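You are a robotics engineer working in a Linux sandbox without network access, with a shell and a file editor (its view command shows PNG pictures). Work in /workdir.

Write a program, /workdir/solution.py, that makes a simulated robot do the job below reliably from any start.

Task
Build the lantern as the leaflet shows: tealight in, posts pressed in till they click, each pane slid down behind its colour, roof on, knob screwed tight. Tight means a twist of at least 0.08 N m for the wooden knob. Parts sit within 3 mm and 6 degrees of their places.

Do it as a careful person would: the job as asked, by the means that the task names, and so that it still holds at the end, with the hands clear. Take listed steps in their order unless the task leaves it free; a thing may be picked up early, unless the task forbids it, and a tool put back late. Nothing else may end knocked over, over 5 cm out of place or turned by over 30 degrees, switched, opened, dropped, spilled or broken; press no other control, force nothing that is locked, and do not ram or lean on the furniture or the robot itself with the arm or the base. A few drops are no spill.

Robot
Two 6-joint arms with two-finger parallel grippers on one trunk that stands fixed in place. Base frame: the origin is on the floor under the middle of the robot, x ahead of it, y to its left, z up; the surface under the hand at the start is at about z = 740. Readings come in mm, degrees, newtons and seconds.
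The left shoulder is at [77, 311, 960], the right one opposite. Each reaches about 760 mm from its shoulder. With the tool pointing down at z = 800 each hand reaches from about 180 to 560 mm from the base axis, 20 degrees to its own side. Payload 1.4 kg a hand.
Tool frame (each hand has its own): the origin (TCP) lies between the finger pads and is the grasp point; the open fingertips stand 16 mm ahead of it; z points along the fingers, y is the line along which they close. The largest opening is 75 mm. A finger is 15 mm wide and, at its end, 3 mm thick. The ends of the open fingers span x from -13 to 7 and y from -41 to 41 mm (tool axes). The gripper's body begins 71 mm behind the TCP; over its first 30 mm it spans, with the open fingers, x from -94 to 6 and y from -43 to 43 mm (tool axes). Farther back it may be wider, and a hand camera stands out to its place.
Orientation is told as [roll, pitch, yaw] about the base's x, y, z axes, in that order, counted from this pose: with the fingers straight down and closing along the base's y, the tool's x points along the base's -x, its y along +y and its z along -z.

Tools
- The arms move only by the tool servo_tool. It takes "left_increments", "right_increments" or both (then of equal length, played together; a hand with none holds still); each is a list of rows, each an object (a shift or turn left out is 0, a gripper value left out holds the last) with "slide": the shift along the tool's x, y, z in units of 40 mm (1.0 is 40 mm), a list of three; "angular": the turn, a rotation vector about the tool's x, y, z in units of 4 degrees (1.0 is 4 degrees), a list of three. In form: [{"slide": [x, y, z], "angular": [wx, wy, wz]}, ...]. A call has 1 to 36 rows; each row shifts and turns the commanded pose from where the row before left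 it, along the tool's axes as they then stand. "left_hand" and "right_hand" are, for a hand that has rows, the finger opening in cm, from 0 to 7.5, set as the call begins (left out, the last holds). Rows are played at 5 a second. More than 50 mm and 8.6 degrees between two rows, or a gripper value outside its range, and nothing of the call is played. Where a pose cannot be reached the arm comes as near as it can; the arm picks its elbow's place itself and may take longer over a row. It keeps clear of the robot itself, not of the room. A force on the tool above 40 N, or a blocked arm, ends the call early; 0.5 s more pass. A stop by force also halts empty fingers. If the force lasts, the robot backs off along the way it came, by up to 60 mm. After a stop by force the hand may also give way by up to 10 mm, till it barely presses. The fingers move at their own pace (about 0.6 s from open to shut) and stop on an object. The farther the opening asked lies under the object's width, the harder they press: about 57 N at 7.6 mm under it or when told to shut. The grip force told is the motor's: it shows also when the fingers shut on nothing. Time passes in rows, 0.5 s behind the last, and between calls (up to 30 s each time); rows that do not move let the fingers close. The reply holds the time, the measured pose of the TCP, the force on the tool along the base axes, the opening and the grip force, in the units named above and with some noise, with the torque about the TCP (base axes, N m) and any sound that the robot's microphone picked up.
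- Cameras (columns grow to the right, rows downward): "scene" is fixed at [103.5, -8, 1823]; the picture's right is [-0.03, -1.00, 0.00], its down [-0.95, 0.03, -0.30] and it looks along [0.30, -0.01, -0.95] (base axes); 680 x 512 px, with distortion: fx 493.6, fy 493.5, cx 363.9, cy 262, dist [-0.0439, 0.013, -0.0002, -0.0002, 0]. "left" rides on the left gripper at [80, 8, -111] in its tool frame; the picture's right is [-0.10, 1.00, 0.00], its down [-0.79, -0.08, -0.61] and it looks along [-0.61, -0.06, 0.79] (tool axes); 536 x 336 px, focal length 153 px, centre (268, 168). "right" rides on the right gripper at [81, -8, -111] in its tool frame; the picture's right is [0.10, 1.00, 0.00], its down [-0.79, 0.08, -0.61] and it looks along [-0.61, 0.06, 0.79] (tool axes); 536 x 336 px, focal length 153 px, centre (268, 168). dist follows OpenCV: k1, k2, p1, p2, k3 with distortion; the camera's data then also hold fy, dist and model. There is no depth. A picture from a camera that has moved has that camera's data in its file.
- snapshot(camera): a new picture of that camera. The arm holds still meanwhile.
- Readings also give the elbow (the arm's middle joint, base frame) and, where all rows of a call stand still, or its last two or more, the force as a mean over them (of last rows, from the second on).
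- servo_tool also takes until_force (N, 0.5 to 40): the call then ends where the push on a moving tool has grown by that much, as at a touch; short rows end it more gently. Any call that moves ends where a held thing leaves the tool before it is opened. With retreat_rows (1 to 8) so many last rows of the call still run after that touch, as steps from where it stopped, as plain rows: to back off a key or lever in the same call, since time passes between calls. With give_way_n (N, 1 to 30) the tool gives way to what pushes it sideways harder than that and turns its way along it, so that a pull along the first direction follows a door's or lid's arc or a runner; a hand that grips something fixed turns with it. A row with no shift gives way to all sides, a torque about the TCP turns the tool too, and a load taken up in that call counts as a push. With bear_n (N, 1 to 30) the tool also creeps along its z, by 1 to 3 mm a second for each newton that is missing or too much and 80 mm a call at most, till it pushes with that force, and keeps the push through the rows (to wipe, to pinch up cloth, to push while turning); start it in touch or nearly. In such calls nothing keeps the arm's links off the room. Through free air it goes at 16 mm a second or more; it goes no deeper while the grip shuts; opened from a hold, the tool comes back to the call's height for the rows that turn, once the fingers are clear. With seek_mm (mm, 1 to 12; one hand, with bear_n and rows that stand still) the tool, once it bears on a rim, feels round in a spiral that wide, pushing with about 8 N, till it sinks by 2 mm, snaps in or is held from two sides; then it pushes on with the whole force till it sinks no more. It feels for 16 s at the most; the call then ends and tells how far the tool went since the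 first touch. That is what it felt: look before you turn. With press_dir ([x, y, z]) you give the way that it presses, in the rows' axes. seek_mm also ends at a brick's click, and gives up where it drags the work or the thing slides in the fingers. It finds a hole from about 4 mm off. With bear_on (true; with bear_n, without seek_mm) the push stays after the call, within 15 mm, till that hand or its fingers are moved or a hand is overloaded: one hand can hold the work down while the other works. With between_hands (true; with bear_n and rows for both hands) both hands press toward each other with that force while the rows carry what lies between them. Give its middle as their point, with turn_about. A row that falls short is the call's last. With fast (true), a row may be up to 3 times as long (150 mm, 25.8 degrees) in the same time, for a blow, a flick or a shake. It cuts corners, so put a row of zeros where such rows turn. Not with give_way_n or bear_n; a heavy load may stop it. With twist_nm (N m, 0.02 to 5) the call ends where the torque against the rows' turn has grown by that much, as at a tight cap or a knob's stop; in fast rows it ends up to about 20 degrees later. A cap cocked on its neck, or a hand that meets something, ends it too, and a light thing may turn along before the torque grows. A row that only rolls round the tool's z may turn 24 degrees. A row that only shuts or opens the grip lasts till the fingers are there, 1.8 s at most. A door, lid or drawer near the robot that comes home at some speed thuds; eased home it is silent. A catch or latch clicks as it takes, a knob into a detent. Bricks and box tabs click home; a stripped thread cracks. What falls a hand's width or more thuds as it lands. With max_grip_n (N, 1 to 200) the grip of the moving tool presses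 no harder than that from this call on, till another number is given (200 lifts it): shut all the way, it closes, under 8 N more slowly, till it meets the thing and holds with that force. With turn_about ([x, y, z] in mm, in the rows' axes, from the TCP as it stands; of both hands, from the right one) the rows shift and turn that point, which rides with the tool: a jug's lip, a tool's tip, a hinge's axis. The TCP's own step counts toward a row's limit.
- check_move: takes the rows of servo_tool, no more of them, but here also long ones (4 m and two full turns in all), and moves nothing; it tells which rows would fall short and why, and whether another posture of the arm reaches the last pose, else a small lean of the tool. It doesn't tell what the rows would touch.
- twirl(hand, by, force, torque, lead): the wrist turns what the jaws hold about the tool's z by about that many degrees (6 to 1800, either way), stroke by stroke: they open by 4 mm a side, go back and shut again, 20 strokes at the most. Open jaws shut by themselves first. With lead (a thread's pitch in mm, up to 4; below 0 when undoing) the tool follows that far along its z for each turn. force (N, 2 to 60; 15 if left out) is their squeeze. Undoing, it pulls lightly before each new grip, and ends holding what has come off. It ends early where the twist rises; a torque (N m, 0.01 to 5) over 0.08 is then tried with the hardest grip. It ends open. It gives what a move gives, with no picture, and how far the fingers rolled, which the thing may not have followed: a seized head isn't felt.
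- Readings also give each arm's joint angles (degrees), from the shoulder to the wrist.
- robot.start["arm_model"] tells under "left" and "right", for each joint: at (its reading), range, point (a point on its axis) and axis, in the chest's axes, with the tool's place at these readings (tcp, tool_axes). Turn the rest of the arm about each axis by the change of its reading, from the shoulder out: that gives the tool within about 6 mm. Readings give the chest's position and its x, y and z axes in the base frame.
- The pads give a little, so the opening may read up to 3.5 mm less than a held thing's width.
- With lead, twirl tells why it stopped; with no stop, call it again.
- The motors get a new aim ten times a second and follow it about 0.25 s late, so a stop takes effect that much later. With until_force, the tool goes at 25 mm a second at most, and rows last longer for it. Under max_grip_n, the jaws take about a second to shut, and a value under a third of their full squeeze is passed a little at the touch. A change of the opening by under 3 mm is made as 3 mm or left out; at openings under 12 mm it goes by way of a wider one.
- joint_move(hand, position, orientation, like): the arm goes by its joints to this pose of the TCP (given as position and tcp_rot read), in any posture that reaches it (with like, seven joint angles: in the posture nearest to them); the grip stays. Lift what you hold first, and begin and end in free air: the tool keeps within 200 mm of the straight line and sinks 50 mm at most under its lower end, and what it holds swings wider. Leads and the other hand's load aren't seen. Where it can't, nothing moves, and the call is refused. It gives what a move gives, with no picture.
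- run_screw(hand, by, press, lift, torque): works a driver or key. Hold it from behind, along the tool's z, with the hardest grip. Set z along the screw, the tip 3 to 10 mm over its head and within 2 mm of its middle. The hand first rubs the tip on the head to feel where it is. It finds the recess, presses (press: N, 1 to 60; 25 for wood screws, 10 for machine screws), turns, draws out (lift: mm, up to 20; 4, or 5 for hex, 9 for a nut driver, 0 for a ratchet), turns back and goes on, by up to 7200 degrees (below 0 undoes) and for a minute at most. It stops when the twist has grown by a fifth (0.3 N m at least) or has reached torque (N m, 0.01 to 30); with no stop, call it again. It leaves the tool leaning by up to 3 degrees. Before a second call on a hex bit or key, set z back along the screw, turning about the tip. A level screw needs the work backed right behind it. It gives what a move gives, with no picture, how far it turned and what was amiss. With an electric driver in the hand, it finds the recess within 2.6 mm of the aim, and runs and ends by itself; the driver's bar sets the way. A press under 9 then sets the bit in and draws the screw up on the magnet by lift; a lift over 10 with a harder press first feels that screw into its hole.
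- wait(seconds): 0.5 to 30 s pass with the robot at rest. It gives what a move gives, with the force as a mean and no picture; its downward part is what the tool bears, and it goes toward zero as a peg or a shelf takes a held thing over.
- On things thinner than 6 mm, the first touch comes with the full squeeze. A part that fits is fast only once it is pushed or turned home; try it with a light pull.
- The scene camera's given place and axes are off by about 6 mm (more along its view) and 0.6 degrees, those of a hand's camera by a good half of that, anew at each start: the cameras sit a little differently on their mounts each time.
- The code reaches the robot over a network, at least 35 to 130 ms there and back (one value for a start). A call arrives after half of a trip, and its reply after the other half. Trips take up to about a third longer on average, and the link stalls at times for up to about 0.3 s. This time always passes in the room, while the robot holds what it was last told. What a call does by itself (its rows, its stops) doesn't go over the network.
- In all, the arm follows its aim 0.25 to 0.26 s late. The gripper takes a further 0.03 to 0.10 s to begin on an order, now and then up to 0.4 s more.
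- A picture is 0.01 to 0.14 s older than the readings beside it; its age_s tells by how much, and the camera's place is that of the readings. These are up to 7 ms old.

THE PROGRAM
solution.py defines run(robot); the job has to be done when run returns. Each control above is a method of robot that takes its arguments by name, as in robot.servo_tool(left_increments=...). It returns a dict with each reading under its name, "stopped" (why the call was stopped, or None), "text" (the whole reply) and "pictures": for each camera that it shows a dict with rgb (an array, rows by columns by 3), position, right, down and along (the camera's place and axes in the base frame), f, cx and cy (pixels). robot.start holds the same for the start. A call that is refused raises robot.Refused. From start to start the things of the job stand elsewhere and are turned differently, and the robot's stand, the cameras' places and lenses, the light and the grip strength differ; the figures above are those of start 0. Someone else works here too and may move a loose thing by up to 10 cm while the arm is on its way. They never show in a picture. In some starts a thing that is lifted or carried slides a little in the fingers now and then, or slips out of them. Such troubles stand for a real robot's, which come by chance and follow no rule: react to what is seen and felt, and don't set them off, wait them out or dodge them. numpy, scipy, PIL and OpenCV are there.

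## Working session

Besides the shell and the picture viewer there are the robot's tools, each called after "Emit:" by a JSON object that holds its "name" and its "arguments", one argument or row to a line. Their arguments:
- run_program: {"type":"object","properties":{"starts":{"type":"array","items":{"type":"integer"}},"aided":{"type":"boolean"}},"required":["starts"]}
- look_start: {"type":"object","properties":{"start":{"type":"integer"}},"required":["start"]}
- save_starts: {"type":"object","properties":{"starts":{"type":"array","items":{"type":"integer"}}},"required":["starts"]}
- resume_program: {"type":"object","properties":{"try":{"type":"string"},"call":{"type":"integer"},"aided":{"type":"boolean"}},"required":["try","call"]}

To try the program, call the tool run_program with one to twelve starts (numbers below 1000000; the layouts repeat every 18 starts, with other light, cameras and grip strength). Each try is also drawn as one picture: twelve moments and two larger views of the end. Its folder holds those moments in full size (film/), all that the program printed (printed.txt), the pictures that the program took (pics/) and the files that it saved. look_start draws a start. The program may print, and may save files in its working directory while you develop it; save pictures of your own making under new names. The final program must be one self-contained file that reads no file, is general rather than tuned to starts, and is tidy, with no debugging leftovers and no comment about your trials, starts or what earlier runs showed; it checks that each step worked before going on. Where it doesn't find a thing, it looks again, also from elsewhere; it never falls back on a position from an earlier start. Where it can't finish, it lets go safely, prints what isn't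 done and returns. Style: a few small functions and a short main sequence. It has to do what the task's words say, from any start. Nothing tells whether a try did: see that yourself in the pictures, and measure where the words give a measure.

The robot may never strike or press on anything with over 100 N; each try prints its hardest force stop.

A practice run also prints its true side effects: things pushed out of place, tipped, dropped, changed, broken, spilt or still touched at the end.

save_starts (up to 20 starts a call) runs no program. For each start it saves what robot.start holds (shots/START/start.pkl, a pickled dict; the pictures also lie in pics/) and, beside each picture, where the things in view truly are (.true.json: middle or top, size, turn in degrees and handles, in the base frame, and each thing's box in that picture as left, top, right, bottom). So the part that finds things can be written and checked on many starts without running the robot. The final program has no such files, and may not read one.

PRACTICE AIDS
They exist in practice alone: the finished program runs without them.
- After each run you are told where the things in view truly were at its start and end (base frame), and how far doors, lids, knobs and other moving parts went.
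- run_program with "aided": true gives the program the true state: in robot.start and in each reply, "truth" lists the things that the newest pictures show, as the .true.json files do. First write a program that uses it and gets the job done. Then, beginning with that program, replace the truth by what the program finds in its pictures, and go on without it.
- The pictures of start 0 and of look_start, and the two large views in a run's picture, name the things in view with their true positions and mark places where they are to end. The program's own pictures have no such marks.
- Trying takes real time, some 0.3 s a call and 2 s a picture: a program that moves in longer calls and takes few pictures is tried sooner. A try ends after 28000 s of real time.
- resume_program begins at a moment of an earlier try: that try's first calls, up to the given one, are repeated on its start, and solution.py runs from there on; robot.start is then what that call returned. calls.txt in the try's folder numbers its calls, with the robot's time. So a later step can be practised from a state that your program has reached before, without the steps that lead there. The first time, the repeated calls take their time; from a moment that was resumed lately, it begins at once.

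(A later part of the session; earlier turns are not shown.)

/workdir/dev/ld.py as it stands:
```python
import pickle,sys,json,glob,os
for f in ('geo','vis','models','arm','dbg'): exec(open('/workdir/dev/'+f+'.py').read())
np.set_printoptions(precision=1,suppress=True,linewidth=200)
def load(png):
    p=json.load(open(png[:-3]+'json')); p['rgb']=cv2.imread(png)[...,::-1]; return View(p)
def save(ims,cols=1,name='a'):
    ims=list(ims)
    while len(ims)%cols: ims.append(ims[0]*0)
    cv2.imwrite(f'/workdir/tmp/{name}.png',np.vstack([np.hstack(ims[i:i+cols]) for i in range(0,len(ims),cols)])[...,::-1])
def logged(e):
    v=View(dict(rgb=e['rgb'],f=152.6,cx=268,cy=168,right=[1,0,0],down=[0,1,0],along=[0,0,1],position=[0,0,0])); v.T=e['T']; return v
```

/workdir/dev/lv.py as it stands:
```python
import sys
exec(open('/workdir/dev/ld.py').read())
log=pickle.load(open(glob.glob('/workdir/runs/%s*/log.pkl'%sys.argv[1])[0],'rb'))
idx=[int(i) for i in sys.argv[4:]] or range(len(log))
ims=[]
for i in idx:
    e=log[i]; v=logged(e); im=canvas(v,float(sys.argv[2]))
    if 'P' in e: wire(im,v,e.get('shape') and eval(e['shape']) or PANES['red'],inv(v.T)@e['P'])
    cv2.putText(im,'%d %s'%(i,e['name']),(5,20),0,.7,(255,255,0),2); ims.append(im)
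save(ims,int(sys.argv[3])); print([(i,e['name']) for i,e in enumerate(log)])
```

```bash
cd /workdir/src; cat f_job.py; cat z_dev.py mk.sh sub.py
```

```text
# ------------------------------------------------------------------ handling

LIFT = 36           # the fingers come and go straight up, by this much
TOUCH = 5.5         # the arm's lag when a part rests on something with a few newtons
PRESS = 30          # and at the hardest push on a post
STROKE = 100        # degrees that the knob is turned between two grips
IN_PADS = np.array([1, 0, 1, 0, 1, 0])      # flat pads leave a part free to slide in x and z and to swivel about y


def taking(G):
    return [G, shift(z=LIFT) @ G]


def placing(part, target):
    """The tool's poses that it takes to put the part at the target, as a function of the last one."""
    strokes = [target @ spin(-STROKE) @ inv(target)] if part.kind is KNOB and target[2, 3] > 100 else []
    return lambda G: [move @ G for move in [shift(z=max(part.kind.entry + 20, LIFT)), np.eye(4)] + strokes]


def best_turn(arm, part, T, grip, goals):
    """Of the part's like-looking turns about its axis at pose T, the handiest for this grip: (effort, turned pose)."""
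    choices = [T @ turn for turn in turned(part.kind.symmetry, 360)]
    efforts = [arm.effort(goals(P @ grip), part.kind.opening, part) if (P @ grip)[2, 2] < 0.1 else np.inf for P in choices]
    return min(efforts), choices[int(np.argmin(efforts))]


def plan(arm, part, source, target):
    """The handiest way to take a part from one pose to another: (effort, grip, the two poses as turned for it)."""
    best = (np.inf, None, None, None)
    for rank, grip in enumerate(part.kind.grips):
        take, taken = best_turn(arm, part, source, grip, taking)
        if take + rank / 3 < best[0]:
            place, placed = best_turn(arm, part, target, grip, placing(part, target))
            best = min(best, (take + place + rank / 3, grip, taken, placed), key=lambda way: way[0])
        if best[0] - rank / 3 < 4.5:
            break
    return best


def observe(arm, from_front=False):
    """Hold this hand clear of the lantern, where its camera sees the other hand's work from another side."""
    yaw, x, y = (-78, -215, 80) if from_front else (-65, -70, 190)
    goal, arm.opening = tool(yaw * arm.sign, 56, (x, y * arm.sign, 200)), 0
    if norm(gap(arm.T, goal)) > 20:
        arm.travel(goal)


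def check_hold(arm, part):
    if abs(arm.width - part.kind.width) > max(1.5, part.kind.width / 7):
        part.put(part.T)
        raise Trouble(f"the {part.name} is not in the fingers")


def watch(arm, part):
    """See how a part sits in the fingers now; over the lantern, with both cameras."""
    views = [eye.look() for eye in ([arm, arm.other] if norm(part.T[:2, 3]) < 100 else [arm])]
    check_hold(arm, part)
    if all(edge_on(view.T, part) for view in views):
        return
    T = arm.T @ nudge(gap(np.eye(4), part.local @ part.grip) * IN_PADS) @ inv(part.grip)
    found, T, _ = recheck(views, part, T, variances(1, .3, 1, .3, 1, .3), variances(6, .3, 6, .3, 12, .3), arm.T)
    if found > SURE:
        part.put(T, arm)


def pick(arm, part, grip):
    """Close in on a part, making sure on the way that it is still there; grip it and lift it."""
    arm.opening, part.source, part.grip = part.kind.opening, part.T, grip
    arm.travel(shift(z=LIFT) @ part.T @ grip)
    for back in (18, 0, None):
        if not confirm(arm.look(), part) or norm(gap(part.source, part.T)[:3]) > 10:
            raise Trouble(f"the {part.name} is not where it was")
        if back is not None:
            arm.line(shift(z=back) @ part.T @ grip, step=12)
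    arm.settle(part.T @ grip)
    arm.fingers(0, max_grip_n=part.kind.squeeze)
    part.carrier, part.local = arm, inv(grip @ nudge(gap(part.T @ grip, arm.T) * IN_PADS))
    check_hold(arm, part)
    arm.line(shift(z=LIFT) @ arm.T, step=8)
    watch(arm, part)


def sink(arm, part, target, limit):
    """Lower a held part straight on to the target until it clicks or the arm lags by the limit; tell how high it stays."""
    for _ in range(40):
        error = gap(arm.T, target @ inv(part.local))
        x, y, z = arm.T[:3, :3] @ error[:3]
        if arm.clicked or arm.lag > limit or z > 8:
            break
        step = min(-z - 4, 25) if 8 < -z < part.kind.entry - 8 else 3.5
        sideways, most = (arm.command - arm.reading)[:2, 3], 6 + max(arm.lag, 0) / 2
        x, y = np.clip(sideways + 0.7 * np.array([x, y]), -most, most) - sideways
        arm.play([shift(x, y, -step) @ arm.command @ nudge(error * [0, 0, 0, .7, .7, .7])], step=max(step / 4, 1.8))
    return -z


def lower(arm, part, place):
    """Set a held part lightly into its place (a function, as the base may give way), feeling round for it if need be."""
    def above(height):
        return shift(z=part.kind.entry + height) @ offset @ place() @ inv(part.local)

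    offset, arm.clicked = np.eye(4), False
    arm.travel(above(20))
    watch(arm, part)
    for k in range(8):
        offset = spin(137.5 * k) @ shift(1.2 * k ** 0.5) @ spin(-137.5 * k)
        if arm.effort([above(7), above(-part.kind.entry)], arm.width, part, slack=3) == np.inf:
            raise Trouble(f"the {part.name} sits askew in the fingers")
        arm.line(above(7), step=6)
        free = arm.lag
        watch(arm, part)
        arm.settle(above(6))
        height = sink(arm, part, offset @ place(), TOUCH + max(free / 2, -0.5))
        arm.bench.base.spread += variances(1, 1, 1)
        if height < min(part.kind.entry / 2, 4.5):
            return offset @ place()
    arm.line(above(20), step=8)
    raise Trouble(f"the {part.name} does not go into its place")


def let_go(arm):
    """Stop pushing, open the fingers and lift them clear."""
    arm.play([arm.reading], step=5)
    if part := arm.load:
        arm.fingers(part.kind.opening)
        part.put(part.T)
    arm.line(shift(z=LIFT) @ arm.T, step=12)


def free_places(arm, part):
    """The poses in which the part could lie on a free stretch of the board, spot by spot."""
    others = [p for p in arm.bench.known() if p is not part]
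    for x, y in ((-55, 200), (-55, 330), (-30, 120)):
        poses = [resting(part, attitude, np.array([x, y * arm.sign, 0])) for attitude in part.kind.rests[::2]]
        yield [T for T in poses if all(clearance(part.shape, shift(z=15) @ T, p.shape, p.T) > 12 for p in others)]


def put_back(arm, part):
    """Get rid of a held part without dropping it: where it came from, or else on the board."""
    arm.line(shift(z=max(0, min(part.kind.entry + 10, 120 - part.T[2, 3]))) @ arm.T, step=8)
    for T in [part.source] + sum(free_places(arm, part), []):
        effort, placed = best_turn(arm, part, T, inv(part.local), placing(part, T))
        if effort < np.inf:
            lower(arm, part, lambda: placed)
            break
    let_go(arm)


def shunt(arm, part):
    """No one grip takes the part home: lay it down on the board in a handier attitude."""
    home = arm.bench.base.T @ part.home
    for poses in free_places(arm, part):
        ways = [way for T in poses if (way := plan(arm, part, part.T, T))[0] < np.inf]
        efforts = [way[0] + plan(arm, part, way[3], home)[0] for way in ways]
        if min(efforts, default=np.inf) < np.inf:
            _, grip, taken, placed = ways[np.argmin(efforts)]
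            part.put(taken)
            pick(arm, part, grip)
            lower(arm, part, lambda: placed)
            let_go(arm)
            return find(arm, part)
    raise Trouble(f"no grip takes the {part.name} to its place")


def screw(arm, knob):
    """Turn the knob clockwise stroke by stroke, following it down, until the twist stops two strokes running."""
    base, stops, grip = arm.bench.base, 0, inv(knob.local)
    yaw = gap(base.T, knob.T)[5]

    def about_stud(height, turn):
        return base.T @ shift(z=height) @ spin(yaw + turn) @ grip

    for k in range(36):
        height = max(147.5 - STROKE / 360 * 1.2 * k, 141.5)
        arm.line(*[about_stud(height - 2.5, -a) for a in np.linspace(0, STROKE, 15)[1:]], twist_nm=0.15)
        stops = stops + 1 if arm.reply["stopped"] else 0
        knob.put(base.T @ shift(z=height), base)
        arm.play([arm.reading]) if stops else None
        arm.fingers(40)
        base.spread += variances(.5, .5, .5)
        if stops >= 2 or k % 3 == 0:
            arm.look()
        if stops >= 2:
            return
        turn = gap(about_stud(0, 0) @ inv(grip), arm.T @ inv(grip))[5]
        if k == 0:
            grip = tool(0, 45, (-3, 0, 19))
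        arm.line(*[about_stud(height + 1, a) for a in np.linspace(turn, 0, 14)[1:]], turn=8.5)
        if k % 3 == 0:
            arm.look()
        arm.settle(about_stud(height + 1, 0), 0.9)
        arm.fingers(0, max_grip_n=KNOB.squeeze)
        if abs(arm.width - KNOB.width) > 3:
            raise Trouble("the knob is not on its stud")
    raise Trouble("the knob does not get tight")


def fills(view, pane, T):
    """Does the pane's colour fill its face at this pose? Between the posts its edges are hidden."""
    face = apply(inv(view.T) @ T, grid([0], np.arange(-30, 31, 5), np.arange(8, 95, 5)))
    face = view.pixels(face[view.shows(face, pane)])
    return len(face) > 80 and np.mean(view.sample(view.like(COLOURS[pane.kind.colour]), face) > 0.3) > 0.45


def at_home(arm, part):
    """Do the cameras show the part in its place? For a post, the click has told already."""
    views, base, spread = [arm.look(), arm.other.look()], arm.bench.base, variances(.8, .8, .8, 1, 1, 1)
    T = home = base.T @ part.home
    done = part.kind is POST or part.is_pane and any(fills(view, part, home) for view in views)
    if not done:
        found, T, _ = recheck(views, part, home, spread, 16 * spread)
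        off = gap(home @ shift(*part.shape.middle), T @ shift(*part.shape.middle))
        done = found > SURE and norm(off[:3]) < 3 and norm(off[3:]) < 6
    part.put(home if done else T, base if done else None)
    return done


def install(arm, part):
    """One go at a part: take it, seat it, let go and check it."""
    base = arm.bench.base
    _, grip, taken, placed = plan(arm, part, part.T, base.T @ part.home)
    if grip is None:
        return shunt(arm, part)
    part.put(taken)
    home = inv(base.T) @ placed @ shift(z=7 * (part.kind is KNOB))
    observe(arm.other, from_front=abs((placed @ grip)[0, 1]) > 0.9 and part.kind is not KNOB)
    pick(arm, part, grip)
    target = lower(arm, part, lambda: base.T @ home)
    if part.kind is POST:
        sink(arm, part, target, PRESS)
        if not arm.clicked:
            raise Trouble("the post does not click")
    if part.kind is KNOB:
        screw(arm, part)
    let_go(arm)
    if not at_home(arm, part):
        raise Trouble(f"the {part.name} does not sit in its place")


def insist(arm, part):
    """Keep at a part until it is in its place."""
    lost = part.local is None
    for _ in range(6):
        try:
            if part.carrier is arm:
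                put_back(arm, part)
            if lost:
                find(arm, part)
            install(arm, part)
            if part.carrier is arm.bench.base:
                return
            lost = False
        except Trouble as trouble:
            print(f"{trouble}; trying again")
            lost = True
            if part.carrier is not arm:
                let_go(arm)
    raise Trouble(f"the {part.name} could not be fitted")


def build(bench):
    """The leaflet's steps in their order; of the panes, the handiest goes first."""
    left, right = bench.left, bench.right
    tealight, *others, roof, knob = bench.parts
    for arm, parts in ((right, [tealight]), (left, others[:4]), (right, others[4:]), (left, [roof, knob])):
        parts = [part for part in parts if part.carrier is not bench.base]
        while parts:
            observe(arm.other)
            if parts[0].is_pane:
                parts.sort(key=lambda pane: plan(arm, pane, pane.T, bench.base.T @ pane.home)[0])
            insist(arm, parts.pop(0))


def withdraw(bench):
    """Lay down whatever is still held and take both hands clear."""
    for arm in (bench.left, bench.right):
        with suppress(Trouble):
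            if arm.load:
                put_back(arm, arm.load)
            observe(arm)


def run(robot):
    bench = Bench(robot)
    try:
        survey(bench)
        build(bench)
        print("The lantern is built.")
    except Trouble as trouble:
        missing = [part.name for part in bench.parts if part.carrier is not bench.base] or ["everything"]
        print(f"Stopped, as {trouble}. Not fitted: {', '.join(missing)}.")
    if bench.parts:
        withdraw(bench)


# ------------------------------------------------------------------ development aids
import pickle, time, sys, traceback
np.set_printoptions(precision=1, suppress=True, linewidth=220)
CALLS = []
LOG, STATE = [], dict(n=0, bench=None, cpu=time.process_time(), wall=time.time())
class Counted:
    def __init__(self, robot):
        self.robot, self.start, self.Refused = robot, robot.start, robot.Refused
        STATE["truth"] = robot.start.get("truth")
    def __getattr__(self, name):
        f = getattr(self.robot, name)
        def call(**kw):
            STATE["n"] += 1
            if STATE.get("t", 0) > 1400: raise RuntimeError("too long")
            r = f(**kw)
            if "t" in r: STATE["t"] = r["t"]
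            if r.get("truth"): STATE["truth"] = r["truth"]
            s = [l for l in r["text"].split("\n") if "heard" in l or "out of reach" in l]
            if s or r.get("stopped"): say("   !!", r.get("stopped") or "", s)
            return r
        return call
def say(*a):
    print("[%d %.0fs]" % (STATE["n"], STATE.get("t", 0)), *a)
def short(T):
    return None if T is None else gap(np.eye(4), T)
def wrap(owner, name, after=None, before=None):
    f = owner[name] if isinstance(owner, dict) else getattr(owner, name)
    def g(*a, **k):
        if before: before(*a, **k)
        r = f(*a, **k)
        if after: after(r, *a, **k)
        return r
    owner.__setitem__(name, g) if isinstance(owner, dict) else setattr(owner, name, g)
G = globals()
def _snap(view, arm):
    view.index = len(LOG)
    LOG.append(dict(side=arm.side, rgb=view.rgb.clip(0, 255).astype(np.uint8), read=view.read, T=view.read, n=STATE["n"], marks=[], f=view.f, truth=STATE.get("truth"),
                    width=arm.width, q=arm.q, reading=arm.reading, gain=np.median(arm.gains or [1], axis=0)))
wrap(Arm, "snapshot", _snap)
def _preloc(arm, view): STATE["before"] = arm.T
def _loc(view, arm, _):
    LOG[view.index].update(T=view.T, found=view.found, tool=arm.T, mount=arm.mount, frame=arm.bench.frame, blockers=[(getattr(o, "name", None) or o.side, getattr(o, "width", None), T) for o, s, T in view.blockers])
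    say("    look", arm.side[0], view.index, "%.2f" % view.found, "jump", gap(STATE["before"], arm.T), "base", short(arm.bench.base.T)[[0, 1, 5]])
wrap(Arm, "locate", _loc, _preloc)
def _match(r, views, part, T, spread, frame=None):
    caller = sys._getframe(2).f_code.co_name
    for v in views: LOG[v.index]["marks"].append(dict(name=part.name, T0=T, T=r[1], found=r[0], caller=caller, spread=spread, frame=frame))
    fr = shift(*apply(T, part.shape.middle)) if frame is None else frame
    if caller == "xx": say("    ", caller, part.name, [v.index for v in views], "%.2f" % r[0], "moved", short(inv(fr) @ r[1] @ inv(T) @ fr), true_of(part, r[1]))
def true_of(part, T):
    truth = STATE.get("truth") or []
    if "base0" not in STATE:
        for t in truth:
            if t["name"] == "lantern board": STATE["base0"] = np.array([*t["centre"][:2], 769.])
            if t["name"] == "blue glass pane" and "base0" not in STATE and t["centre"][2] < 800: STATE["base0"] = np.array(t["centre"]) - [57, -160, 29]
    mid = apply(T, part.shape.middle)
    c = [(norm(np.array(t["centre"]) - STATE["base0"] - mid), k) for k, t in enumerate(truth) if part.name.split()[0] in t["name"] and "centre" in t and "base0" in STATE]
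    if not c: return ""
    t = truth[min(c)[1]]
    return "| est %s true %s tilt %s" % (mid, np.array(t["centre"]) - STATE["base0"], t["tilt"])
wrap(G, "match", _match)
def _recheck(r, views, part, T, spread, wide, frame=None):
    fr = shift(*apply(T, part.shape.middle)) if frame is None else frame
    say("    ", sys._getframe(2).f_code.co_name, part.name, [v.index for v in views], "%.2f" % r[0], "(%.2f %.2f)" % tuple(m["found"] for m in LOG[views[0].index]["marks"][-2:]), "moved", short(inv(fr) @ r[1] @ inv(T) @ fr), true_of(part, r[1]))
wrap(G, "recheck", _recheck)
wrap(G, "spot", lambda r, view, part, likely: say("   spot", part.name, view.index, r, short(part.local), np.array([m["found"] for m in LOG[view.index]["marks"]]) * 100))
wrap(Arm, "find_fingers", lambda r, arm, views: say("fingers", arm.side, r, gap(arm.given_mount, arm.mount)[:3]))
def _yl(T):
    z, y = T[:3, 2], T[:3, 1]
    return "yaw %.0f lean %.0f" % (np.degrees(np.arctan2(-y[0], y[1])), np.degrees(np.arctan2(z[0] * y[1] - z[1] * y[0], -z[2])))
wrap(Arm, "scout", lambda r, arm, stops: r[-1].max() > .1 and say("    swing lack %.2f" % r[-1].max(), len(stops), r[2][r[-1].argmax()][:3, 3]))
wrap(G, "plan", lambda r, arm, part, s, t: sys._getframe(2).f_code.co_name != "install" or say("  plan", part.name, "%.1f" % r[0], "" if r[1] is None else _yl(r[2] @ r[1]) + " -> " + _yl(r[3] @ r[1]), "cpu %.0f" % (time.process_time() - STATE["cpu"])))
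wrap(Arm, "swing", lambda r, arm, q: say("    swing", arm.side[0], arm.T[:3, 3], _yl(arm.T), "lag", (arm.reading - arm.command)[:3, 3]))
wrap(Arm, "fingers", lambda r, arm, o, **k: say("    fingers", arm.side[0], o, "->", arm.width, arm.reply[arm.side + "_grip_force"]))
wrap(Arm, "settle", lambda r, arm, goal, *a: say("    settled", arm.T[:3, 3] - goal[:3, 3], gap(goal, arm.T)[3:], "lag", (arm.reading - arm.command)[:3, 3]))
def _play(r, arm, *a, **k):
    f = sys._getframe(2)
    CALLS.append(dict(n=STATE["n"], side=arm.side, by=f.f_code.co_name, command=arm.command, reading=arm.reading, q=arm.q, J=arm.kin.forward(arm.q)[1], T=arm.T,
                      force=arm.reply[arm.side + "_wrist_force"], torque=arm.reply[arm.side + "_wrist_torque"]))
    if f.f_code.co_name == "sink":
        part, target = f.f_locals["part"], f.f_locals["target"]
        say("      sink", part.T[:3, 3] - target[:3, 3], short(part.T @ inv(target))[3:], "lag", (arm.reading - arm.command)[:3, 3], "limit %.1f" % f.f_locals["limit"], "F", np.array(arm.reply[arm.side + "_wrist_force"]))
    if "twist_nm" in k:
        say("      stroke", arm.T[:3, 3], _yl(arm.T), "lag", (arm.reading - arm.command)[:3, 3], "M", arm.reply[arm.side + "_wrist_torque"], arm.width)
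wrap(Arm, "play", _play)
def checkpoint(name):
    class P(pickle.Pickler):
        def persistent_id(self, o):
            if isinstance(o, Counted): return "robot"
            if isinstance(o, type) and o.__name__ in G and o.__module__ == Part.__module__ and o.__name__ not in ("Rotation", "ConvexHull"): return o.__name__
            return NAMED.get(id(o))
    P(open(f"cp_{name}.pkl", "wb")).dump((STATE["n"], STATE["bench"]))
NAMED = {id(eval(e)): e for k in ["TEALIGHT", "POST", "ROOF", "KNOB"] + ["PANES['%s']" % c for c in PANE_COLOURS] for e in (k, k + ".shape")}
def restore(robot, path):
    class U(pickle.Unpickler):
        def persistent_load(self, k): return robot if k == "robot" else eval(k, G)
    STATE["n"], bench = U(open(path, "rb")).load()
    for arm in bench.left, bench.right:
        arm.clicked = False; arm.kin.range[2, 0] = 20; arm.kin.easy = arm.kin.range + [12, -12]
    bench.board.shape, bench.base.shape = BOARD, base_shape(["yellow", "green", "red", "blue"])
    return bench
def _begin(arm, part, *a):
    STATE["bench"] = arm.bench
    k = arm.bench.parts.index(part)
    say("=====", part.name, k); checkpoint(STATE["n"])
wrap(G, "insist", None, _begin)
_run = run
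def run(robot):
    robot = Counted(robot)
    if RESUME:
        G["survey"], real = lambda b: None, Bench
        restored = restore(robot, RESUME)
        G["Bench"] = type("Bench", (real,), dict(__new__=lambda c, r: restored))
    try:
        _run(robot)
    except Exception:
        print(traceback.format_exc())
    finally:
        say("END cpu %.0f wall %.0f" % (time.process_time() - STATE["cpu"], time.time() - STATE["wall"]), "\n" + " " * 1800)
        pickle.dump(LOG, open("log.pkl", "wb"))
        pickle.dump(CALLS, open("calls.pkl", "wb"))
#!/bin/bash
# mk.sh [checkpoint path] [experiment file] : development build;  mk.sh final : clean build
cd /workdir/src
if [ "$1" = final ]; then cat [a-g]_*.py > ../solution.py
else (cat [a-g]_*.py z_dev.py; echo "RESUME = '$1'"; [ -n "$2" ] && cat $2) > ../solution.py; fi
python -c "import ast;ast.parse(open('/workdir/solution.py').read())" && wc -l ../solution.py
def sub(f,a,b):
    f='/workdir/src/'+f; s=open(f).read(); assert s.count(a)==1,(f,a,s.count(a)); open(f,'w').write(s.replace(a,b))
```

```bash
cd /workdir; ls runs | tail -12; grep -n "=====" runs/030_start27/printed.txt | head; awk '/===== post/{c++} c>=1' runs/030_start27/printed.txt | grep -n "watch\|fingers\|trying\|=====" | head -50 | cut -c1-200
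```

```text
026_start2
027_start2
028_start2
029_start2
030_start18
030_start19
030_start21
030_start22
030_start23
030_start25
030_start27
030_start28
20:[21 26s] ===== tealight 0
95:[62 73s] ===== post 1
1:[62 73s] ===== post 1
13:[73 83s]     fingers l 0 -> 15.3 54.1
15:[75 85s]      watch post [25] 0.55 (0.55 0.59) moved [-0.4  0.1 -0.1 -0.4 -0.8  0.4] | est [ 68.7 136.   71. ] true [ 70. 135.  49.] tilt 8
19:[78 87s]      watch post [26, 27] 0.73 (0.29 0.73) moved [ 20.    0.6  13.3  -0.9 -16.5   0.7] | est [ 54.9 -40.8  52.6] true [ 55. -41.  54.] tilt 17
22:[81 89s]      watch post [28, 29] 0.61 (0.61 0.64) moved [ 0.7  0.4 -1.2 -0.7  0.9  0.5] | est [ 44.2 -46.4  65.2] true [ 44. -44.  61.] tilt 1
30:[91 97s]      watch post [30, 31] 0.58 (0.58 0.60) moved [ 0.9  0.4  0.1 -0.8  2.2  0.6] | est [ 37.3 -40.2  55.6] true [ 37. -39.  57.] tilt 6
39:[101 105s]      watch post [32, 33] 0.57 (0.57 0.54) moved [ 1.2  0.7  0.5 -1.   2.4  0.9] | est [ 42.3 -43.9  62.9] true [ 42. -43.  66.] tilt 7
55:the post does not click; trying again
60:[122 130s]      watch post [34] 0.24 (0.24 0.33) moved [ 0.   0.1 -0.   0.1  0.2 -0. ] | est [ 64.4 133.7  65.1] true [ 48. 136.  76.] tilt 27
62:[124 131s]      watch post [35] 0.21 (0.21 0.31) moved [ 0.   0.1 -0.   0.1  0.2 -0.1] | est [ 65.5 134.2  56.2] true [ 49. 137.  67.] tilt 26
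71:[135 142s]     fingers l 40 -> 39.7 0.0
79:no grip takes the post to its place; trying again
87:no grip takes the post to its place; trying again
95:no grip takes the post to its place; trying again
103:no grip takes the post to its place; trying again
111:no grip takes the post to its place; trying again
```

```bash
cd /workdir; cat src/lv.py src/odd.py src/offline.py src/plantest.py tmp/redo.py
```

```text
"""lv.py RUN scale cols idx...  : logged pictures with the fitted outlines"""
import sys, pickle, glob
exec(''.join(open(f).read() for f in sorted(glob.glob('/workdir/src/[a-g]_*.py'))))
np.set_printoptions(precision=1,suppress=True,linewidth=200)
def kind_of(name):
    return PANES[name.split()[0]] if 'pane' in name else dict(tealight=TEALIGHT,post=POST,roof=ROOF,knob=KNOB)[name]
SIDES=['yellow','green','red','blue']; BASE=base_shape(SIDES)
def shape_of(name,width=None):
    return hand_shape(round(width)) if name in('left','right') else BOARD if name=='board' else BASE if name=='base' else kind_of(name).shape
def loadlog(run): return pickle.load(open(glob.glob('/workdir/runs/%s*/log.pkl'%run)[0],'rb'))
def logged(e):
    v=View(dict(rgb=e['rgb'],f=e['f'],cx=268,cy=168,right=[1,0,0],down=[0,1,0],along=[0,0,1],position=[0,0,0])); v.T=e['T']; v.read=e['read']; v.found=e.get('found')
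    v.blockers=[(sys.intern(n),shape_of(n,w),T) for n,w,T in e.get('blockers',[])]
    return v
def canvas(view, sc=3):
    return cv2.resize(view.rgb.clip(0, 255).astype(np.uint8), None, fx=sc, fy=sc, interpolation=cv2.INTER_CUBIC)
def draw(im, view, shape, T, owner=None, col=(255, 0, 255)):
    sc = im.shape[1] / view.rgb.shape[1]
    index, normal, weight = view.outline(shape, T, owner)
    for u in view.pixels(apply(T, shape.point[index])):
        x, y = np.round((u + .5) * sc - 1).astype(int)
        im[max(y, 0):y + 2, max(x, 0):x + 2] = col
    return im
def save(ims,cols=1,name='a'):
    ims=list(ims)
    while len(ims)%cols: ims.append(ims[0]*0)
    cv2.imwrite(f'/workdir/tmp/{name}.png',np.vstack([np.hstack(ims[i:i+cols]) for i in range(0,len(ims),cols)])[...,::-1])
def render(e,i,sc,crop=None,marks=True):
    v=logged(e); im=canvas(v,sc)
    if marks:
        for n,s,T in v.blockers:
            if n in('board','base'): draw(im,v,s,T,n,(0,255,255))
    txt=''
    if e['marks']:
        m=max(e['marks'],key=lambda m:m['found']); v.blockers=[b for b in v.blockers if b[0]!=m['name'] or b[0]=='post' and norm(b[2][:3,3]-(inv(v.T)@m['T0'])[:3,3])>15]
        if marks: draw(im,v,shape_of(m['name']),inv(v.T)@m['T'],None)
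        txt='%s %.2f'%(m['name'],m['found'])
    if crop:
        c=v.pixels(apply(inv(v.T)@m['T'],shape_of(m['name']).middle)) if e['marks'] else np.array([268,168])
        x,y=(np.clip(c,[crop,crop],[536-crop,336-crop])*sc).astype(int); r=int(crop*sc); im=np.ascontiguousarray(im[y-r:y+r,x-r:x+r])
    cv2.putText(im,'%d %s %s'%(i,e['side'][0],txt),(5,20),0,.6,(255,255,0),2)
    return im
if __name__=='__main__' and sys.argv[0].endswith('lv.py'):
    import os
    log=loadlog(sys.argv[1]); crop=int(os.environ.get('CROP',0))
    save([render(log[int(i)],int(i),float(sys.argv[2]),crop,not os.environ.get('RAW')) for i in sys.argv[4:]],int(sys.argv[3]))
"""odd.py RUN... : lines where an estimate moved a lot, was far from the truth or scored low"""
import sys, glob, re, numpy as np
V=lambda s: np.array(s.split(),float)
for r in sys.argv[1:]:
  for f in sorted(glob.glob('/workdir/runs/%s*/printed.txt'%r)):
    print('==',f.split('/')[-2]); n=0
    for l in open(f):
        m=re.search(r'\] (\d\.\d\d) \(.*moved \[(.*?)\]( \| est \[(.*?)\] true \[(.*?)\] tilt (\d+))?',l); show=False
        if m:
            mv=V(m[2]); show=np.abs(mv[:3]).max()>3 or np.abs(mv[3:]).max()>4 or float(m[1])<.45
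            if m[3]:
                d=V(m[4])-V(m[5]); show|=np.abs(d).max()>3.6 and np.abs(d).max()<30
        m=re.search(r'look . \d+ (\d\.\d\d) jump',l)
        if m: show=float(m[1])<.45
        show|=bool(re.search('again|Stopped|Traceback|Error|!!',l)) and not re.search('snap|torque grew',l)
        if show and n<int(__import__('os').environ.get('N',14)): print(re.sub(' +',' ',l.strip())[:170]); n+=1
"""Restores a checkpoint offline, with stub motions."""
import sys; _argv=sys.argv; sys.argv=['x']
exec(open('/workdir/src/plantest.py').read())
sys.argv=_argv
def restore(path):
    class U(pickle.Unpickler):
        def persistent_load(self, k): return None if k == "robot" else eval(k, globals())
    b=U(open(path,'rb')).load()[1]; return b
def why(arm,T,opening,load=None,but=None):
    own=[('hand',hand_shape(round(opening),arm.sign),T)]+([('load',load.shape,T@load.local)] if load else [])
    things=[('surr',SURROUNDINGS,np.eye(4)),('trunk',TRUNK,inv(arm.bench.frame))]+[(p.name,p.shape,p.T) for p in arm.bench.known() if p is not load and p is not but]
    r=[(round(clearance(s,P,s2,P2),1),n,n2) for n,s,P in own for n2,s2,P2 in things]
    r+=[(round(clearance(s,P,hand_shape(round(arm.other.width),-arm.sign),arm.other.T)-25,1),n,'other') for n,s,P in own]
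    return min(r)
"""Plans (no physics) for the saved layouts."""
import sys, json, time
exec(open('/workdir/src/lv.py').read())
class Stub:
    def __init__(s,n): s.start=pickle.load(open(f'/workdir/shots/{n}/start.pkl','rb'))
def yl(T):
    z, y = T[:3, 2], T[:3, 1]
    return "%4.0f/%3.0f" % (np.degrees(np.arctan2(-y[0], y[1])), np.degrees(np.arctan2(z[0] * y[1] - z[1] * y[0], -z[2])))
ways=[]
def swing(self,q): self.q=q; self.reading=self.command=self.kin.forward(q)[0]; ways.append(1)
def play(self,w,**k):
    self.reply=dict(stopped=None)
    for r in w:
        self.q,m=self.kin.solve(r,self.q); self.reading=self.command=r
        if m<0.5: print('      !! out of reach %.1f'%m,sys._getframe(2).f_code.co_name)
def fingers(self,o,**k): self.opening=o; self.width=o or NOW[0].kind.width
Arm.swing=swing; Arm.play=play; Arm.fingers=fingers; Arm.look=lambda s:None
NOW=[None]
def stubs():
    G=globals()
    def sink(arm,part,target,limit): arm.line(target@inv(part.local)); arm.clicked=True; return 0
    def at_home(arm,part): part.put(part.home,arm.bench.base); return True
    def screw(arm,k):
        arm.line(spin(-STROKE)@arm.T); k.put(k.T); arm.fingers(40)
    G.update(confirm=lambda v,p:True,watch=lambda a,p:0,sink=sink,at_home=at_home,find=lambda a,p:0,screw=screw)
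    pick0,lower0,travel0,scout0=pick,lower,Arm.travel,Arm.scout
    def travel(arm,goal):
        ways.clear(); t=time.time(); n[0]=0; travel0(arm,goal); arm.width=arm.opening or (arm.width if any(p.carrier is arm for p in arm.bench.parts) else 0)
        print(' [%d legs %d %.2f %.0fs]'%(len(ways),n[0],best[0],time.time()-t),end='')
    n=[0]; best=[0]
    def scout(arm,stops):
        r=scout0(arm,stops); n[0]+=1; best[0]=r[-1].max() if n[0]==1 else min(best[0],r[-1].max()); return r
    def pick2(arm,part,grip):
        NOW[0]=part; print('\n  %-12s'%part.name,'%.1f'%arm.effort([part.T@grip],part.kind.opening,part),yl(part.T@grip),end=''); pick0(arm,part,grip)
    def lower2(arm,part,f):
        print(' ->','%.1f'%arm.effort([f()@inv(part.local)],part.kind.opening,part),yl(f()@inv(part.local)),f()[:3,3].round(),end=''); return lower0(arm,part,f)
    G.update(pick=pick2,lower=lower2); Arm.travel=travel; Arm.scout=scout
def setup(n):
    th={}
    for f in glob.glob(f'/workdir/shots/{n}/pics/*.true.json'):
        for t in json.load(open(f))['things']: th.setdefault(t['name'],t)
    b=Bench(Stub(n)); o=np.array(th['blue glass pane']['centre'])-[57,-160,29]; b.frame=shift(*o); b.base=Part('base',BASE,np.eye(4)); b.base.spread=np.eye(3)
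    posts=[Part("post", POST.shape, shift(x, y, -8), POST, shift(i * SOCKET, j * SOCKET, -1)) for (x, y), (i, j) in zip(POST_RACK, [(1, -1), (1, 1), (-1, -1), (-1, 1)])]
    slot=dict(zip(("blue", "green", "yellow", "red"),PANE_RACK))
    panes=[Part(c+' pane',PANES[c].shape,shift(*slot[c],-20)@pitch(2),PANES[c],spin(90*k)@shift(SOCKET)) for k,c in enumerate(SIDES)]
    t=th['beeswax tealight']; tea=Part('tealight',TEALIGHT.shape,shift(*(t['centre']-o))@pose(rot([t['tilt'],0,0]))@shift(z=-7.5),TEALIGHT,shift(z=-4))
    t=th['lantern roof']; roof=Part('roof',ROOF.shape,shift(*(t['centre']-o))@spin(t['yaw']+90)@shift(z=-28),ROOF,shift(z=94))
    t=th['wooden knob']; knob=Part('knob',KNOB.shape,shift(*(t['centre']-o))@spin(t['yaw'])@pitch(t['tilt'])@shift(z=-17),KNOB,shift(z=141))
    b.parts=[tea,*posts,*panes,roof,knob]; return b
if __name__=='__main__' and sys.argv[0].endswith('plantest.py'):
  stubs()
  for n in map(int,sys.argv[2:]):
    print('\nlayout',n,end=''); b=setup(n); t=time.time()
    for arm in b.left,b.right: arm.swing(arm.aim(tool(10*arm.sign,30,(-70,200*arm.sign,190)))[1])
    if sys.argv[1]=='part':
        tea=b.parts[0]; insist(b.right,tea)
        for p in b.parts[1:9]: p.put(p.home,b.base)
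    try: build(b); withdraw(b)
    except Trouble as e: print('FAILED',e)
    print('\n  %.0fs'%(time.time()-t))
import sys; sys.argv=['x']
exec(open('/workdir/src/lv.py').read())
def redo(run,name,shape=None):
    log=loadlog(run); done=set()
    for i,e in enumerate(log):
        ms=[m for m in e['marks'] if m['name']==name]
        if len(ms)!=2 or i in done: continue
        idx=[i]+([i+1] if i+1<len(log) and log[i+1]['marks'] and log[i+1]['marks'][0]['T0'] is ms[0]['T0'] else []); done|=set(idx)
        views=[logged(log[k]) for k in idx]
        for v in views: v.blockers=[b for b in v.blockers if b[0]!=name]
        p=Part(name,shape or shape_of(name),ms[0]['T0']); out=[]
        for m in ms:
            f,T,_=match(views,p,m['T0'],m['spread'],m['frame']); out.append('%.2f->%.2f %s %s'%(m['found'],f,apply(T,p.shape.middle),np.degrees(T[:2,2])))
        t=[t for t in e['truth'] if name in t['name']]
        print(idx,out,(np.array(t[0]['centre'])-[485,10,769],t[0]['tilt']) if t else '')
if __name__=='__main__':
    redo('027_start2','roof')
    for c in ((54,39,29,.08,.65),(47,32,21,.09,.75)):
        COLOURS['walnut']=np.array(c); KNOB.shape.colour[:]=c; redo('027_start2','knob')
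```

```bash
cd /workdir; sed -n 95,150p runs/030_start27/printed.txt | cut -c1-180; RAW=1 CROP=70 python src/lv.py 030_start27 3 3 24 25 26 27 28 29
```

```text
[62 73s] ===== post 1
[62 73s]   plan post 1.0 yaw -0 lean 50 -> yaw -0 lean 50 cpu 8
[62 73s]     swing lack 0.13 2 [ 61.5 139.2 119.1]
[63 76s]     swing l [ 59.5 139.9 158.5] yaw -3 lean 48 lag [-1.9  0.7 -0.5]
[64 77s]     swing l [ 65.1 135.6 116.8] yaw -0 lean 50 lag [-0.9  0.6  0.8]
[65 77s]     look l 22 0.81 jump [-0.2  2.3  0.9 -0.  -0.2  0.3] base [-0.2  0.2  0.1]
[65 77s]      confirm post [22] 0.81 (0.81 0.83) moved [ 0.9  0.4  0.4 -0.  -0.3  0. ] | est [ 68.9 135.4  38.4] true [ 68. 135.  38.] tilt 0
[67 78s]     look l 23 0.81 jump [-0.1 -0.2  0.1  0.1 -0.   0.1] base [-0.3  0.2  0.1]
[67 78s]      confirm post [23] 0.85 (0.85 0.86) moved [ 0.5  0.  -0.3  0.3  0.4  0. ] | est [ 69.4 135.5  38. ] true [ 68. 135.  38.] tilt 0
[69 79s]     look l 24 0.83 jump [-0.1  0.3  0.5  0.   0.1 -0. ] base [-0.1  0.3 -0.1]
[69 79s]      confirm post [24] 0.90 (0.90 0.90) moved [ 0.4 -0.2 -0.  -0.1  0.5  0. ] | est [ 69.8 135.2  38. ] true [ 68. 135.  38.] tilt 0
[72 82s]     settled [ 0.   0.5 -0.3] [-0.1 -0.  -0.2] lag [ 0.4 -0.1  0.4]
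[73 83s]     fingers l 0 -> 15.3 54.1
[75 85s]     look l 25 0.79 jump [ 1.  -0.6 -0.1  0.   0.   0.1] base [-0.2  0.3  0. ]
[75 85s]      watch post [25] 0.55 (0.55 0.59) moved [-0.4  0.1 -0.1 -0.4 -0.8  0.4] | est [ 68.7 136.   71. ] true [ 70. 135.  49.] tilt 8
[76 87s]     swing l [ 42.3 -42.4 117.1] yaw 0 lean 50 lag [0.5 1.6 1.9]
[77 87s]     look l 26 0.86 jump [ 0.3  0.   2.8 -0.2  0.1  0.5] base [-0.3  0.1  0. ]
[78 87s]     look r 27 0.73 jump [-0.1  0.7 -1.3  0.3 -0.1  0. ] base [-0.3  0.2  0. ]
[78 87s]      watch post [26, 27] 0.73 (0.29 0.73) moved [ 20.    0.6  13.3  -0.9 -16.5   0.7] | est [ 54.9 -40.8  52.6] true [ 55. -41.  54.] tilt 17
[80 89s]     look l 28 0.86 jump [-3.1 -2.9 -0.8  0.2 -0.3  0.1] base [-0.1  0.2 -0. ]
[81 89s]     look r 29 0.74 jump [-0.1  0.2 -0.3  0.  -0.  -0. ] base [-0.2  0.2 -0. ]
[81 89s]      watch post [28, 29] 0.61 (0.61 0.64) moved [ 0.7  0.4 -1.2 -0.7  0.9  0.5] | est [ 44.2 -46.4  65.2] true [ 44. -44.  61.] tilt 1
[84 92s]     settled [-0.9  0.5 -1.3] [ 0.   0.4 -0.1] lag [-1.8  0.9 -3.2]
[85 92s]       sink [ 0.5  0.  12.9] [-0.1 -0.3  0.1] lag [-1.4  1.  -0.4] limit 6.0 F [ 6.2 -6.1  2.4]
[86 93s]       sink [ 1.1  0.3 12. ] [-0.  -0.3  0.1] lag [-0.8  1.2  2.2] limit 6.0 F [-5.4  5.2  0.9]
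[87 94s]       sink [ 6.4 -0.8 11.3] [-0.1 -1.3  0.4] lag [3.  0.5 5.2] limit 6.0 F [ 5.4 -5.   5.1]
[88 96s]       sink [ 6.8 -1.7 10.2] [-0.  -1.3  0.2] lag [ 6.1 -0.9  7.6] limit 6.0 F [-5.2  5.4  2.9]
[90 97s]     look l 30 0.84 jump [ 3.   1.4  1.9 -0.3  0.3  0.1] base [-0.1  0.1 -0.1]
[91 97s]     look r 31 0.72 jump [ 0.   0.1 -0.   0.   0.   0. ] base [-0.3  0.2 -0.1]
[91 97s]      watch post [30, 31] 0.58 (0.58 0.60) moved [ 0.9  0.4  0.1 -0.8  2.2  0.6] | est [ 37.3 -40.2  55.6] true [ 37. -39.  57.] tilt 6
[93 98s]     settled [-0.4  0.2  0. ] [ 0.   0.6 -0.2] lag [-1.4  0.5 -2.1]
[94 99s]       sink [-0.9  1.5 10.3] [ 0.3  0.1 -0.2] lag [-1.9  0.9 -3. ] limit 5.0 F [ 8.5 -9.   0.9]
[95 100s]       sink [1.  0.9 8.5] [ 0.3 -0.1 -0.1] lag [-0.9  0.9 -1.2] limit 5.0 F [ 2.8 -3.6 -0.1]
[96 101s]       sink [1.9 1.3 7. ] [ 0.  -0.4  0.1] lag [0.1 2.  1. ] limit 5.0 F [ 6.3 -6.7  4.2]
[97 102s]       sink [5.3 0.1 5.8] [-0.  -1.3  0.2] lag [2.6 1.6 3.5] limit 5.0 F [ 4.4 -5.9  4.6]
[98 104s]       sink [ 5.8 -0.4  5.3] [-0.  -1.3  0.2] lag [5.1 1.2 6.5] limit 5.0 F [ 6.4 -6.4  6.4]
[100 105s]     look l 32 0.85 jump [-1.3  0.2 -0.2  0.  -0.1 -0.1] base [-0.2  0.1 -0.1]
[101 105s]     look r 33 0.72 jump [-0.   0.1 -0.1  0.   0.   0. ] base [-0.3  0.2 -0.1]
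[101 105s]      watch post [32, 33] 0.57 (0.57 0.54) moved [ 1.2  0.7  0.5 -1.   2.4  0.9] | est [ 42.3 -43.9  62.9] true [ 42. -43.  66.] tilt 7
[104 107s]     settled [ 1.1 -1.1  2.4] [ 0.2 -0.4 -0.3] lag [-0.6 -0.5 -0.8]
[105 109s]       sink [-1.1  2.2 10.8] [0.3 0.2 0.1] lag [-1.6  1.4 -3.8] limit 6.2 F [ 6.6 -7.4  0.4]
[106 110s]       sink [ 0.1 -0.4 11.7] [-0.  -0.2  0. ] lag [-1.6  0.6  0.6] limit 6.2 F [-3.   4.3  0.4]
[107 111s]       sink [-0.6 -0.4  8.2] [ 0.  -0.1 -0. ] lag [-2.2  0.1  0.7] limit 6.2 F [ 1.6 -0.9  1.4]
[108 112s]       sink [3.4 0.3 5.4] [-0.  -0.6  0.3] lag [0.2 0.6 1.5] limit 6.2 F [-1.9  1.6  0.7]
[109 113s]       sink [5.9 0.2 4.5] [-0.1 -1.1  0. ] lag [3.3 0.8 4.2] limit 6.2 F [-3.1  5.2  1.5]
[110 114s]       sink [ 6.8 -1.9  3.8] [-0.3 -1.2 -0.1] lag [ 6.7 -0.7  7. ] limit 6.2 F [ 6.  -6.6  5.4]
[111 115s]       sink [ 7.6 -2.1  2.9] [-0.2 -1.4  0.1] lag [ 9.9 -2.   9.6] limit 30.0 F [1.2 0.1 4.7]
[112 116s]       sink [ 9.2 -2.2  1.6] [-0.5 -1.1  0.3] lag [13.  -2.7 11.7] limit 30.0 F [-5.4  8.2  4.6]
[113 118s]       sink [10.6 -2.1  0.9] [-0.6 -0.9  0.3] lag [13.5 -3.2 14.4] limit 30.0 F [-5.2  7.2  4.5]
[114 118s]       sink [13.8 -2.5 -0.3] [-0.7 -0.8  0.5] lag [16.5 -4.1 16.6] limit 30.0 F [ 2.8 -0.4  8.9]
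[115 120s]       sink [18.8 -2.8 -2. ] [-0.4 -1.1  0.4] lag [18.5 -5.6 18.3] limit 30.0 F [2.1 0.2 8.5]
[116 121s]       sink [24.  -2.3 -4.4] [-0.4 -0.9  0.5] lag [20.5 -6.4 19. ] limit 30.0 F [-3.6  5.1  7.1]
[117 122s]       sink [30.1 -2.5 -6.9] [-0.6 -0.6  0.3] lag [22.1 -6.9 19.4] limit 30.0 F [-2.4  5.5  5.1]
[118 124s]       sink [ 36.6  -3.1 -10.1] [-0.6 -0.1 -0.4] lag [22.8 -7.9 18.3] limit 30.0 F [-2.6  5.6  6.5]
the post does not click; trying again
[119 126s]     swing lack 0.13 2 [100.5  84.8 135.2]
```

View /workdir/tmp/a.png

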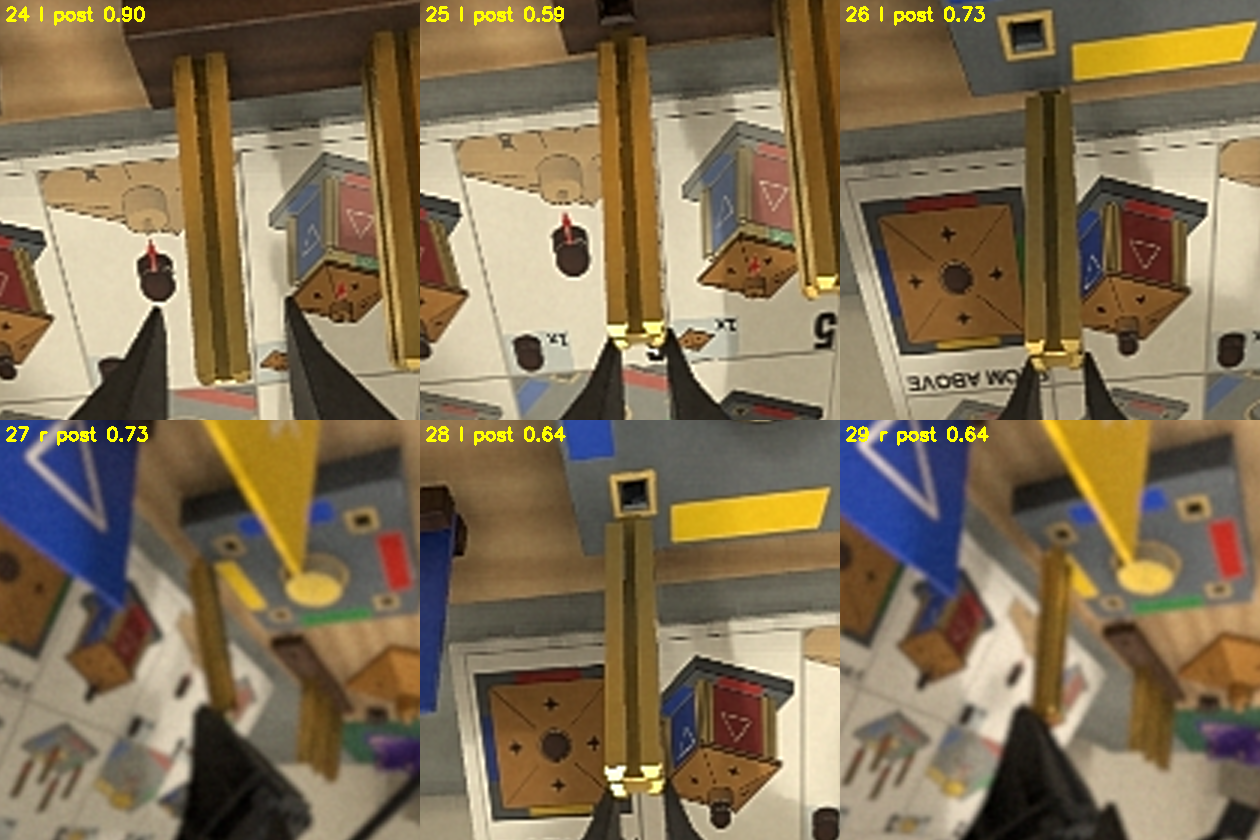

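```bash
cd /workdir; sed -n 150,185p runs/030_start27/printed.txt | cut -c1-180; RAW=1 CROP=70 python src/lv.py 030_start27 3 3 36 37 38 39 40 41
```

```text
[119 126s]     swing lack 0.13 2 [100.5  84.8 135.2]
[120 128s]     swing l [ 99.5  86.7 172.7] yaw 0 lean 38 lag [-0.9  1.9 -2.5]
[121 130s]     swing l [ 76.9 136.2 129.4] yaw 0 lean 37 lag [-1.2  1.8 -2. ]
[122 130s]     look l 34 0.78 jump [ 0.4 -1.  -0.3  0.1 -0.   0. ] base [-0.2  0.4 -0.1]
[122 130s]      watch post [34] 0.24 (0.24 0.33) moved [ 0.   0.1 -0.   0.1  0.2 -0. ] | est [ 64.4 133.7  65.1] true [ 48. 136.  76.] tilt 27
[124 131s]     look l 35 0.83 jump [-1.1  0.7 -0.8  0.  -0.1 -0.1] base [-0.2  0.4 -0.1]
[124 131s]      watch post [35] 0.21 (0.21 0.31) moved [ 0.   0.1 -0.   0.1  0.2 -0.1] | est [ 65.5 134.2  56.2] true [ 49. 137.  67.] tilt 26
[126 133s]     settled [-0.5 -0.2  0.2] [-0.   0.1  0.1] lag [-2.   0.9  0.2]
[127 134s]       sink [ 0.5  0.1 12.3] [ 0.   0.  -0.1] lag [-1.3  1.   0.8] limit 6.2 F [0.  0.1 1.4]
[128 135s]       sink [-0.  -0.4  9.8] [ 0.   0.  -0.2] lag [-1.4  0.5  1.8] limit 6.2 F [ 0.3 -0.2  1.1]
[129 136s]       sink [-0.4  0.8  4.3] [-0.1 -0.1 -0.1] lag [-2.   1.4 -0.2] limit 6.2 F [ 2.6 -1.1  0.4]
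[130 136s]       sink [ 0.3 -0.3  2.2] [-0.2 -0.2 -0.2] lag [-1.9  1.1  1.2] limit 6.2 F [-0.2  0.1  0.9]
[131 137s]       sink [ 0.1  0.2 -2.1] [ 0.2 -0.2  0.1] lag [-2.1  0.9  0.4] limit 6.2 F [-0.6  0.   0.7]
[132 138s]       sink [ 1.5  0.2 -4.8] [ 0.2 -0.2  0.1] lag [-0.9  0.7  1.2] limit 6.2 F [-6.2  3.4 -1.2]
[133 140s]       sink [-0.9  0.7 -8.6] [0.1 0.1 0. ] lag [-1.8  1.2  0.8] limit 6.2 F [-0.7 -0.2  0.5]
[135 142s]     fingers l 40 -> 39.7 0.0
[137 145s]     swing l [ -2.2 137.8 148.5] yaw -0 lean 25 lag [ 2.   0.9 -0.4]
[138 145s]     look l 36 0.86 jump [-0.4  0.4  1.3 -0.2  0.2 -0. ] base [ 0.1 -0.1 -0.1]
[138 145s]    spot post 36 True [ 160.8  135.3  -22.1 -126.2   -0.7  127.4] [40.  35.9 63.3 41.1 49.8 50.2 57.1 51.3]
[139 147s]     swing l [ 97.3 135.1  47. ] yaw 0 lean 25 lag [-1.1  1.5  1.8]
[140 147s]     look l 37 0.78 jump [-0.3 -0.3 -0.4  0.2 -0.1 -0.1] base [-0.1  0.1 -0.1]
[140 147s]    spot post 37 True [ 40.  138.1  -7.5   1.7  90.5  -0.2] [60.8 88.3 82.6 73.7 67.7 63.4 59.9]
[140 147s]   plan post inf  cpu 11
no grip takes the post to its place; trying again
[143 152s]     swing l [ 49.  139.  127.1] yaw -0 lean 10 lag [0.6 0.9 1.1]
[144 152s]     look l 38 0.83 jump [ 0.  -0.2 -0.3  0.1  0.   0.1] base [ 0.   0.2 -0.1]
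[144 152s]    spot post 38 True [ 35.5 137.9  -7.9   1.8  90.6   0.4] [89.1 37.5 40.7 40.3 42.  51.3 50.6 46.6]
[145 154s]     swing l [ 82.1 136.4  62.1] yaw 0 lean 10 lag [-0.9  1.   1.8]
[146 154s]     look l 39 0.80 jump [ 0.7 -0.2 -0.1 -0.   0.   0. ] base [-0.1  0.2 -0.1]
[146 154s]    spot post 39 True [ 35.  138.2  -7.6   2.9  90.4   1.3] [87.6 86.8 43.6 77.9 49.9 61.3 55.5]
[146 154s]   plan post inf  cpu 13
no grip takes the post to its place; trying again
[149 159s]     swing l [ 43.8 139.5 125.3] yaw 0 lean 10 lag [ 0.4  1.2 -0.8]
[150 159s]     look l 40 0.84 jump [-0.7  1.   0.4 -0.1  0.  -0.2] base [-0.1  0.1 -0.1]
[150 159s]    spot post 40 True [ 34.9 137.3  -7.6   2.9  90.    1.2] [85.1 37.9 43.9 68.5 41.6 54.3 49.8 52.8]
[151 161s]     swing l [ 81.4 134.8  62.5] yaw 0 lean 10 lag [-1.   0.3  1.4]
```

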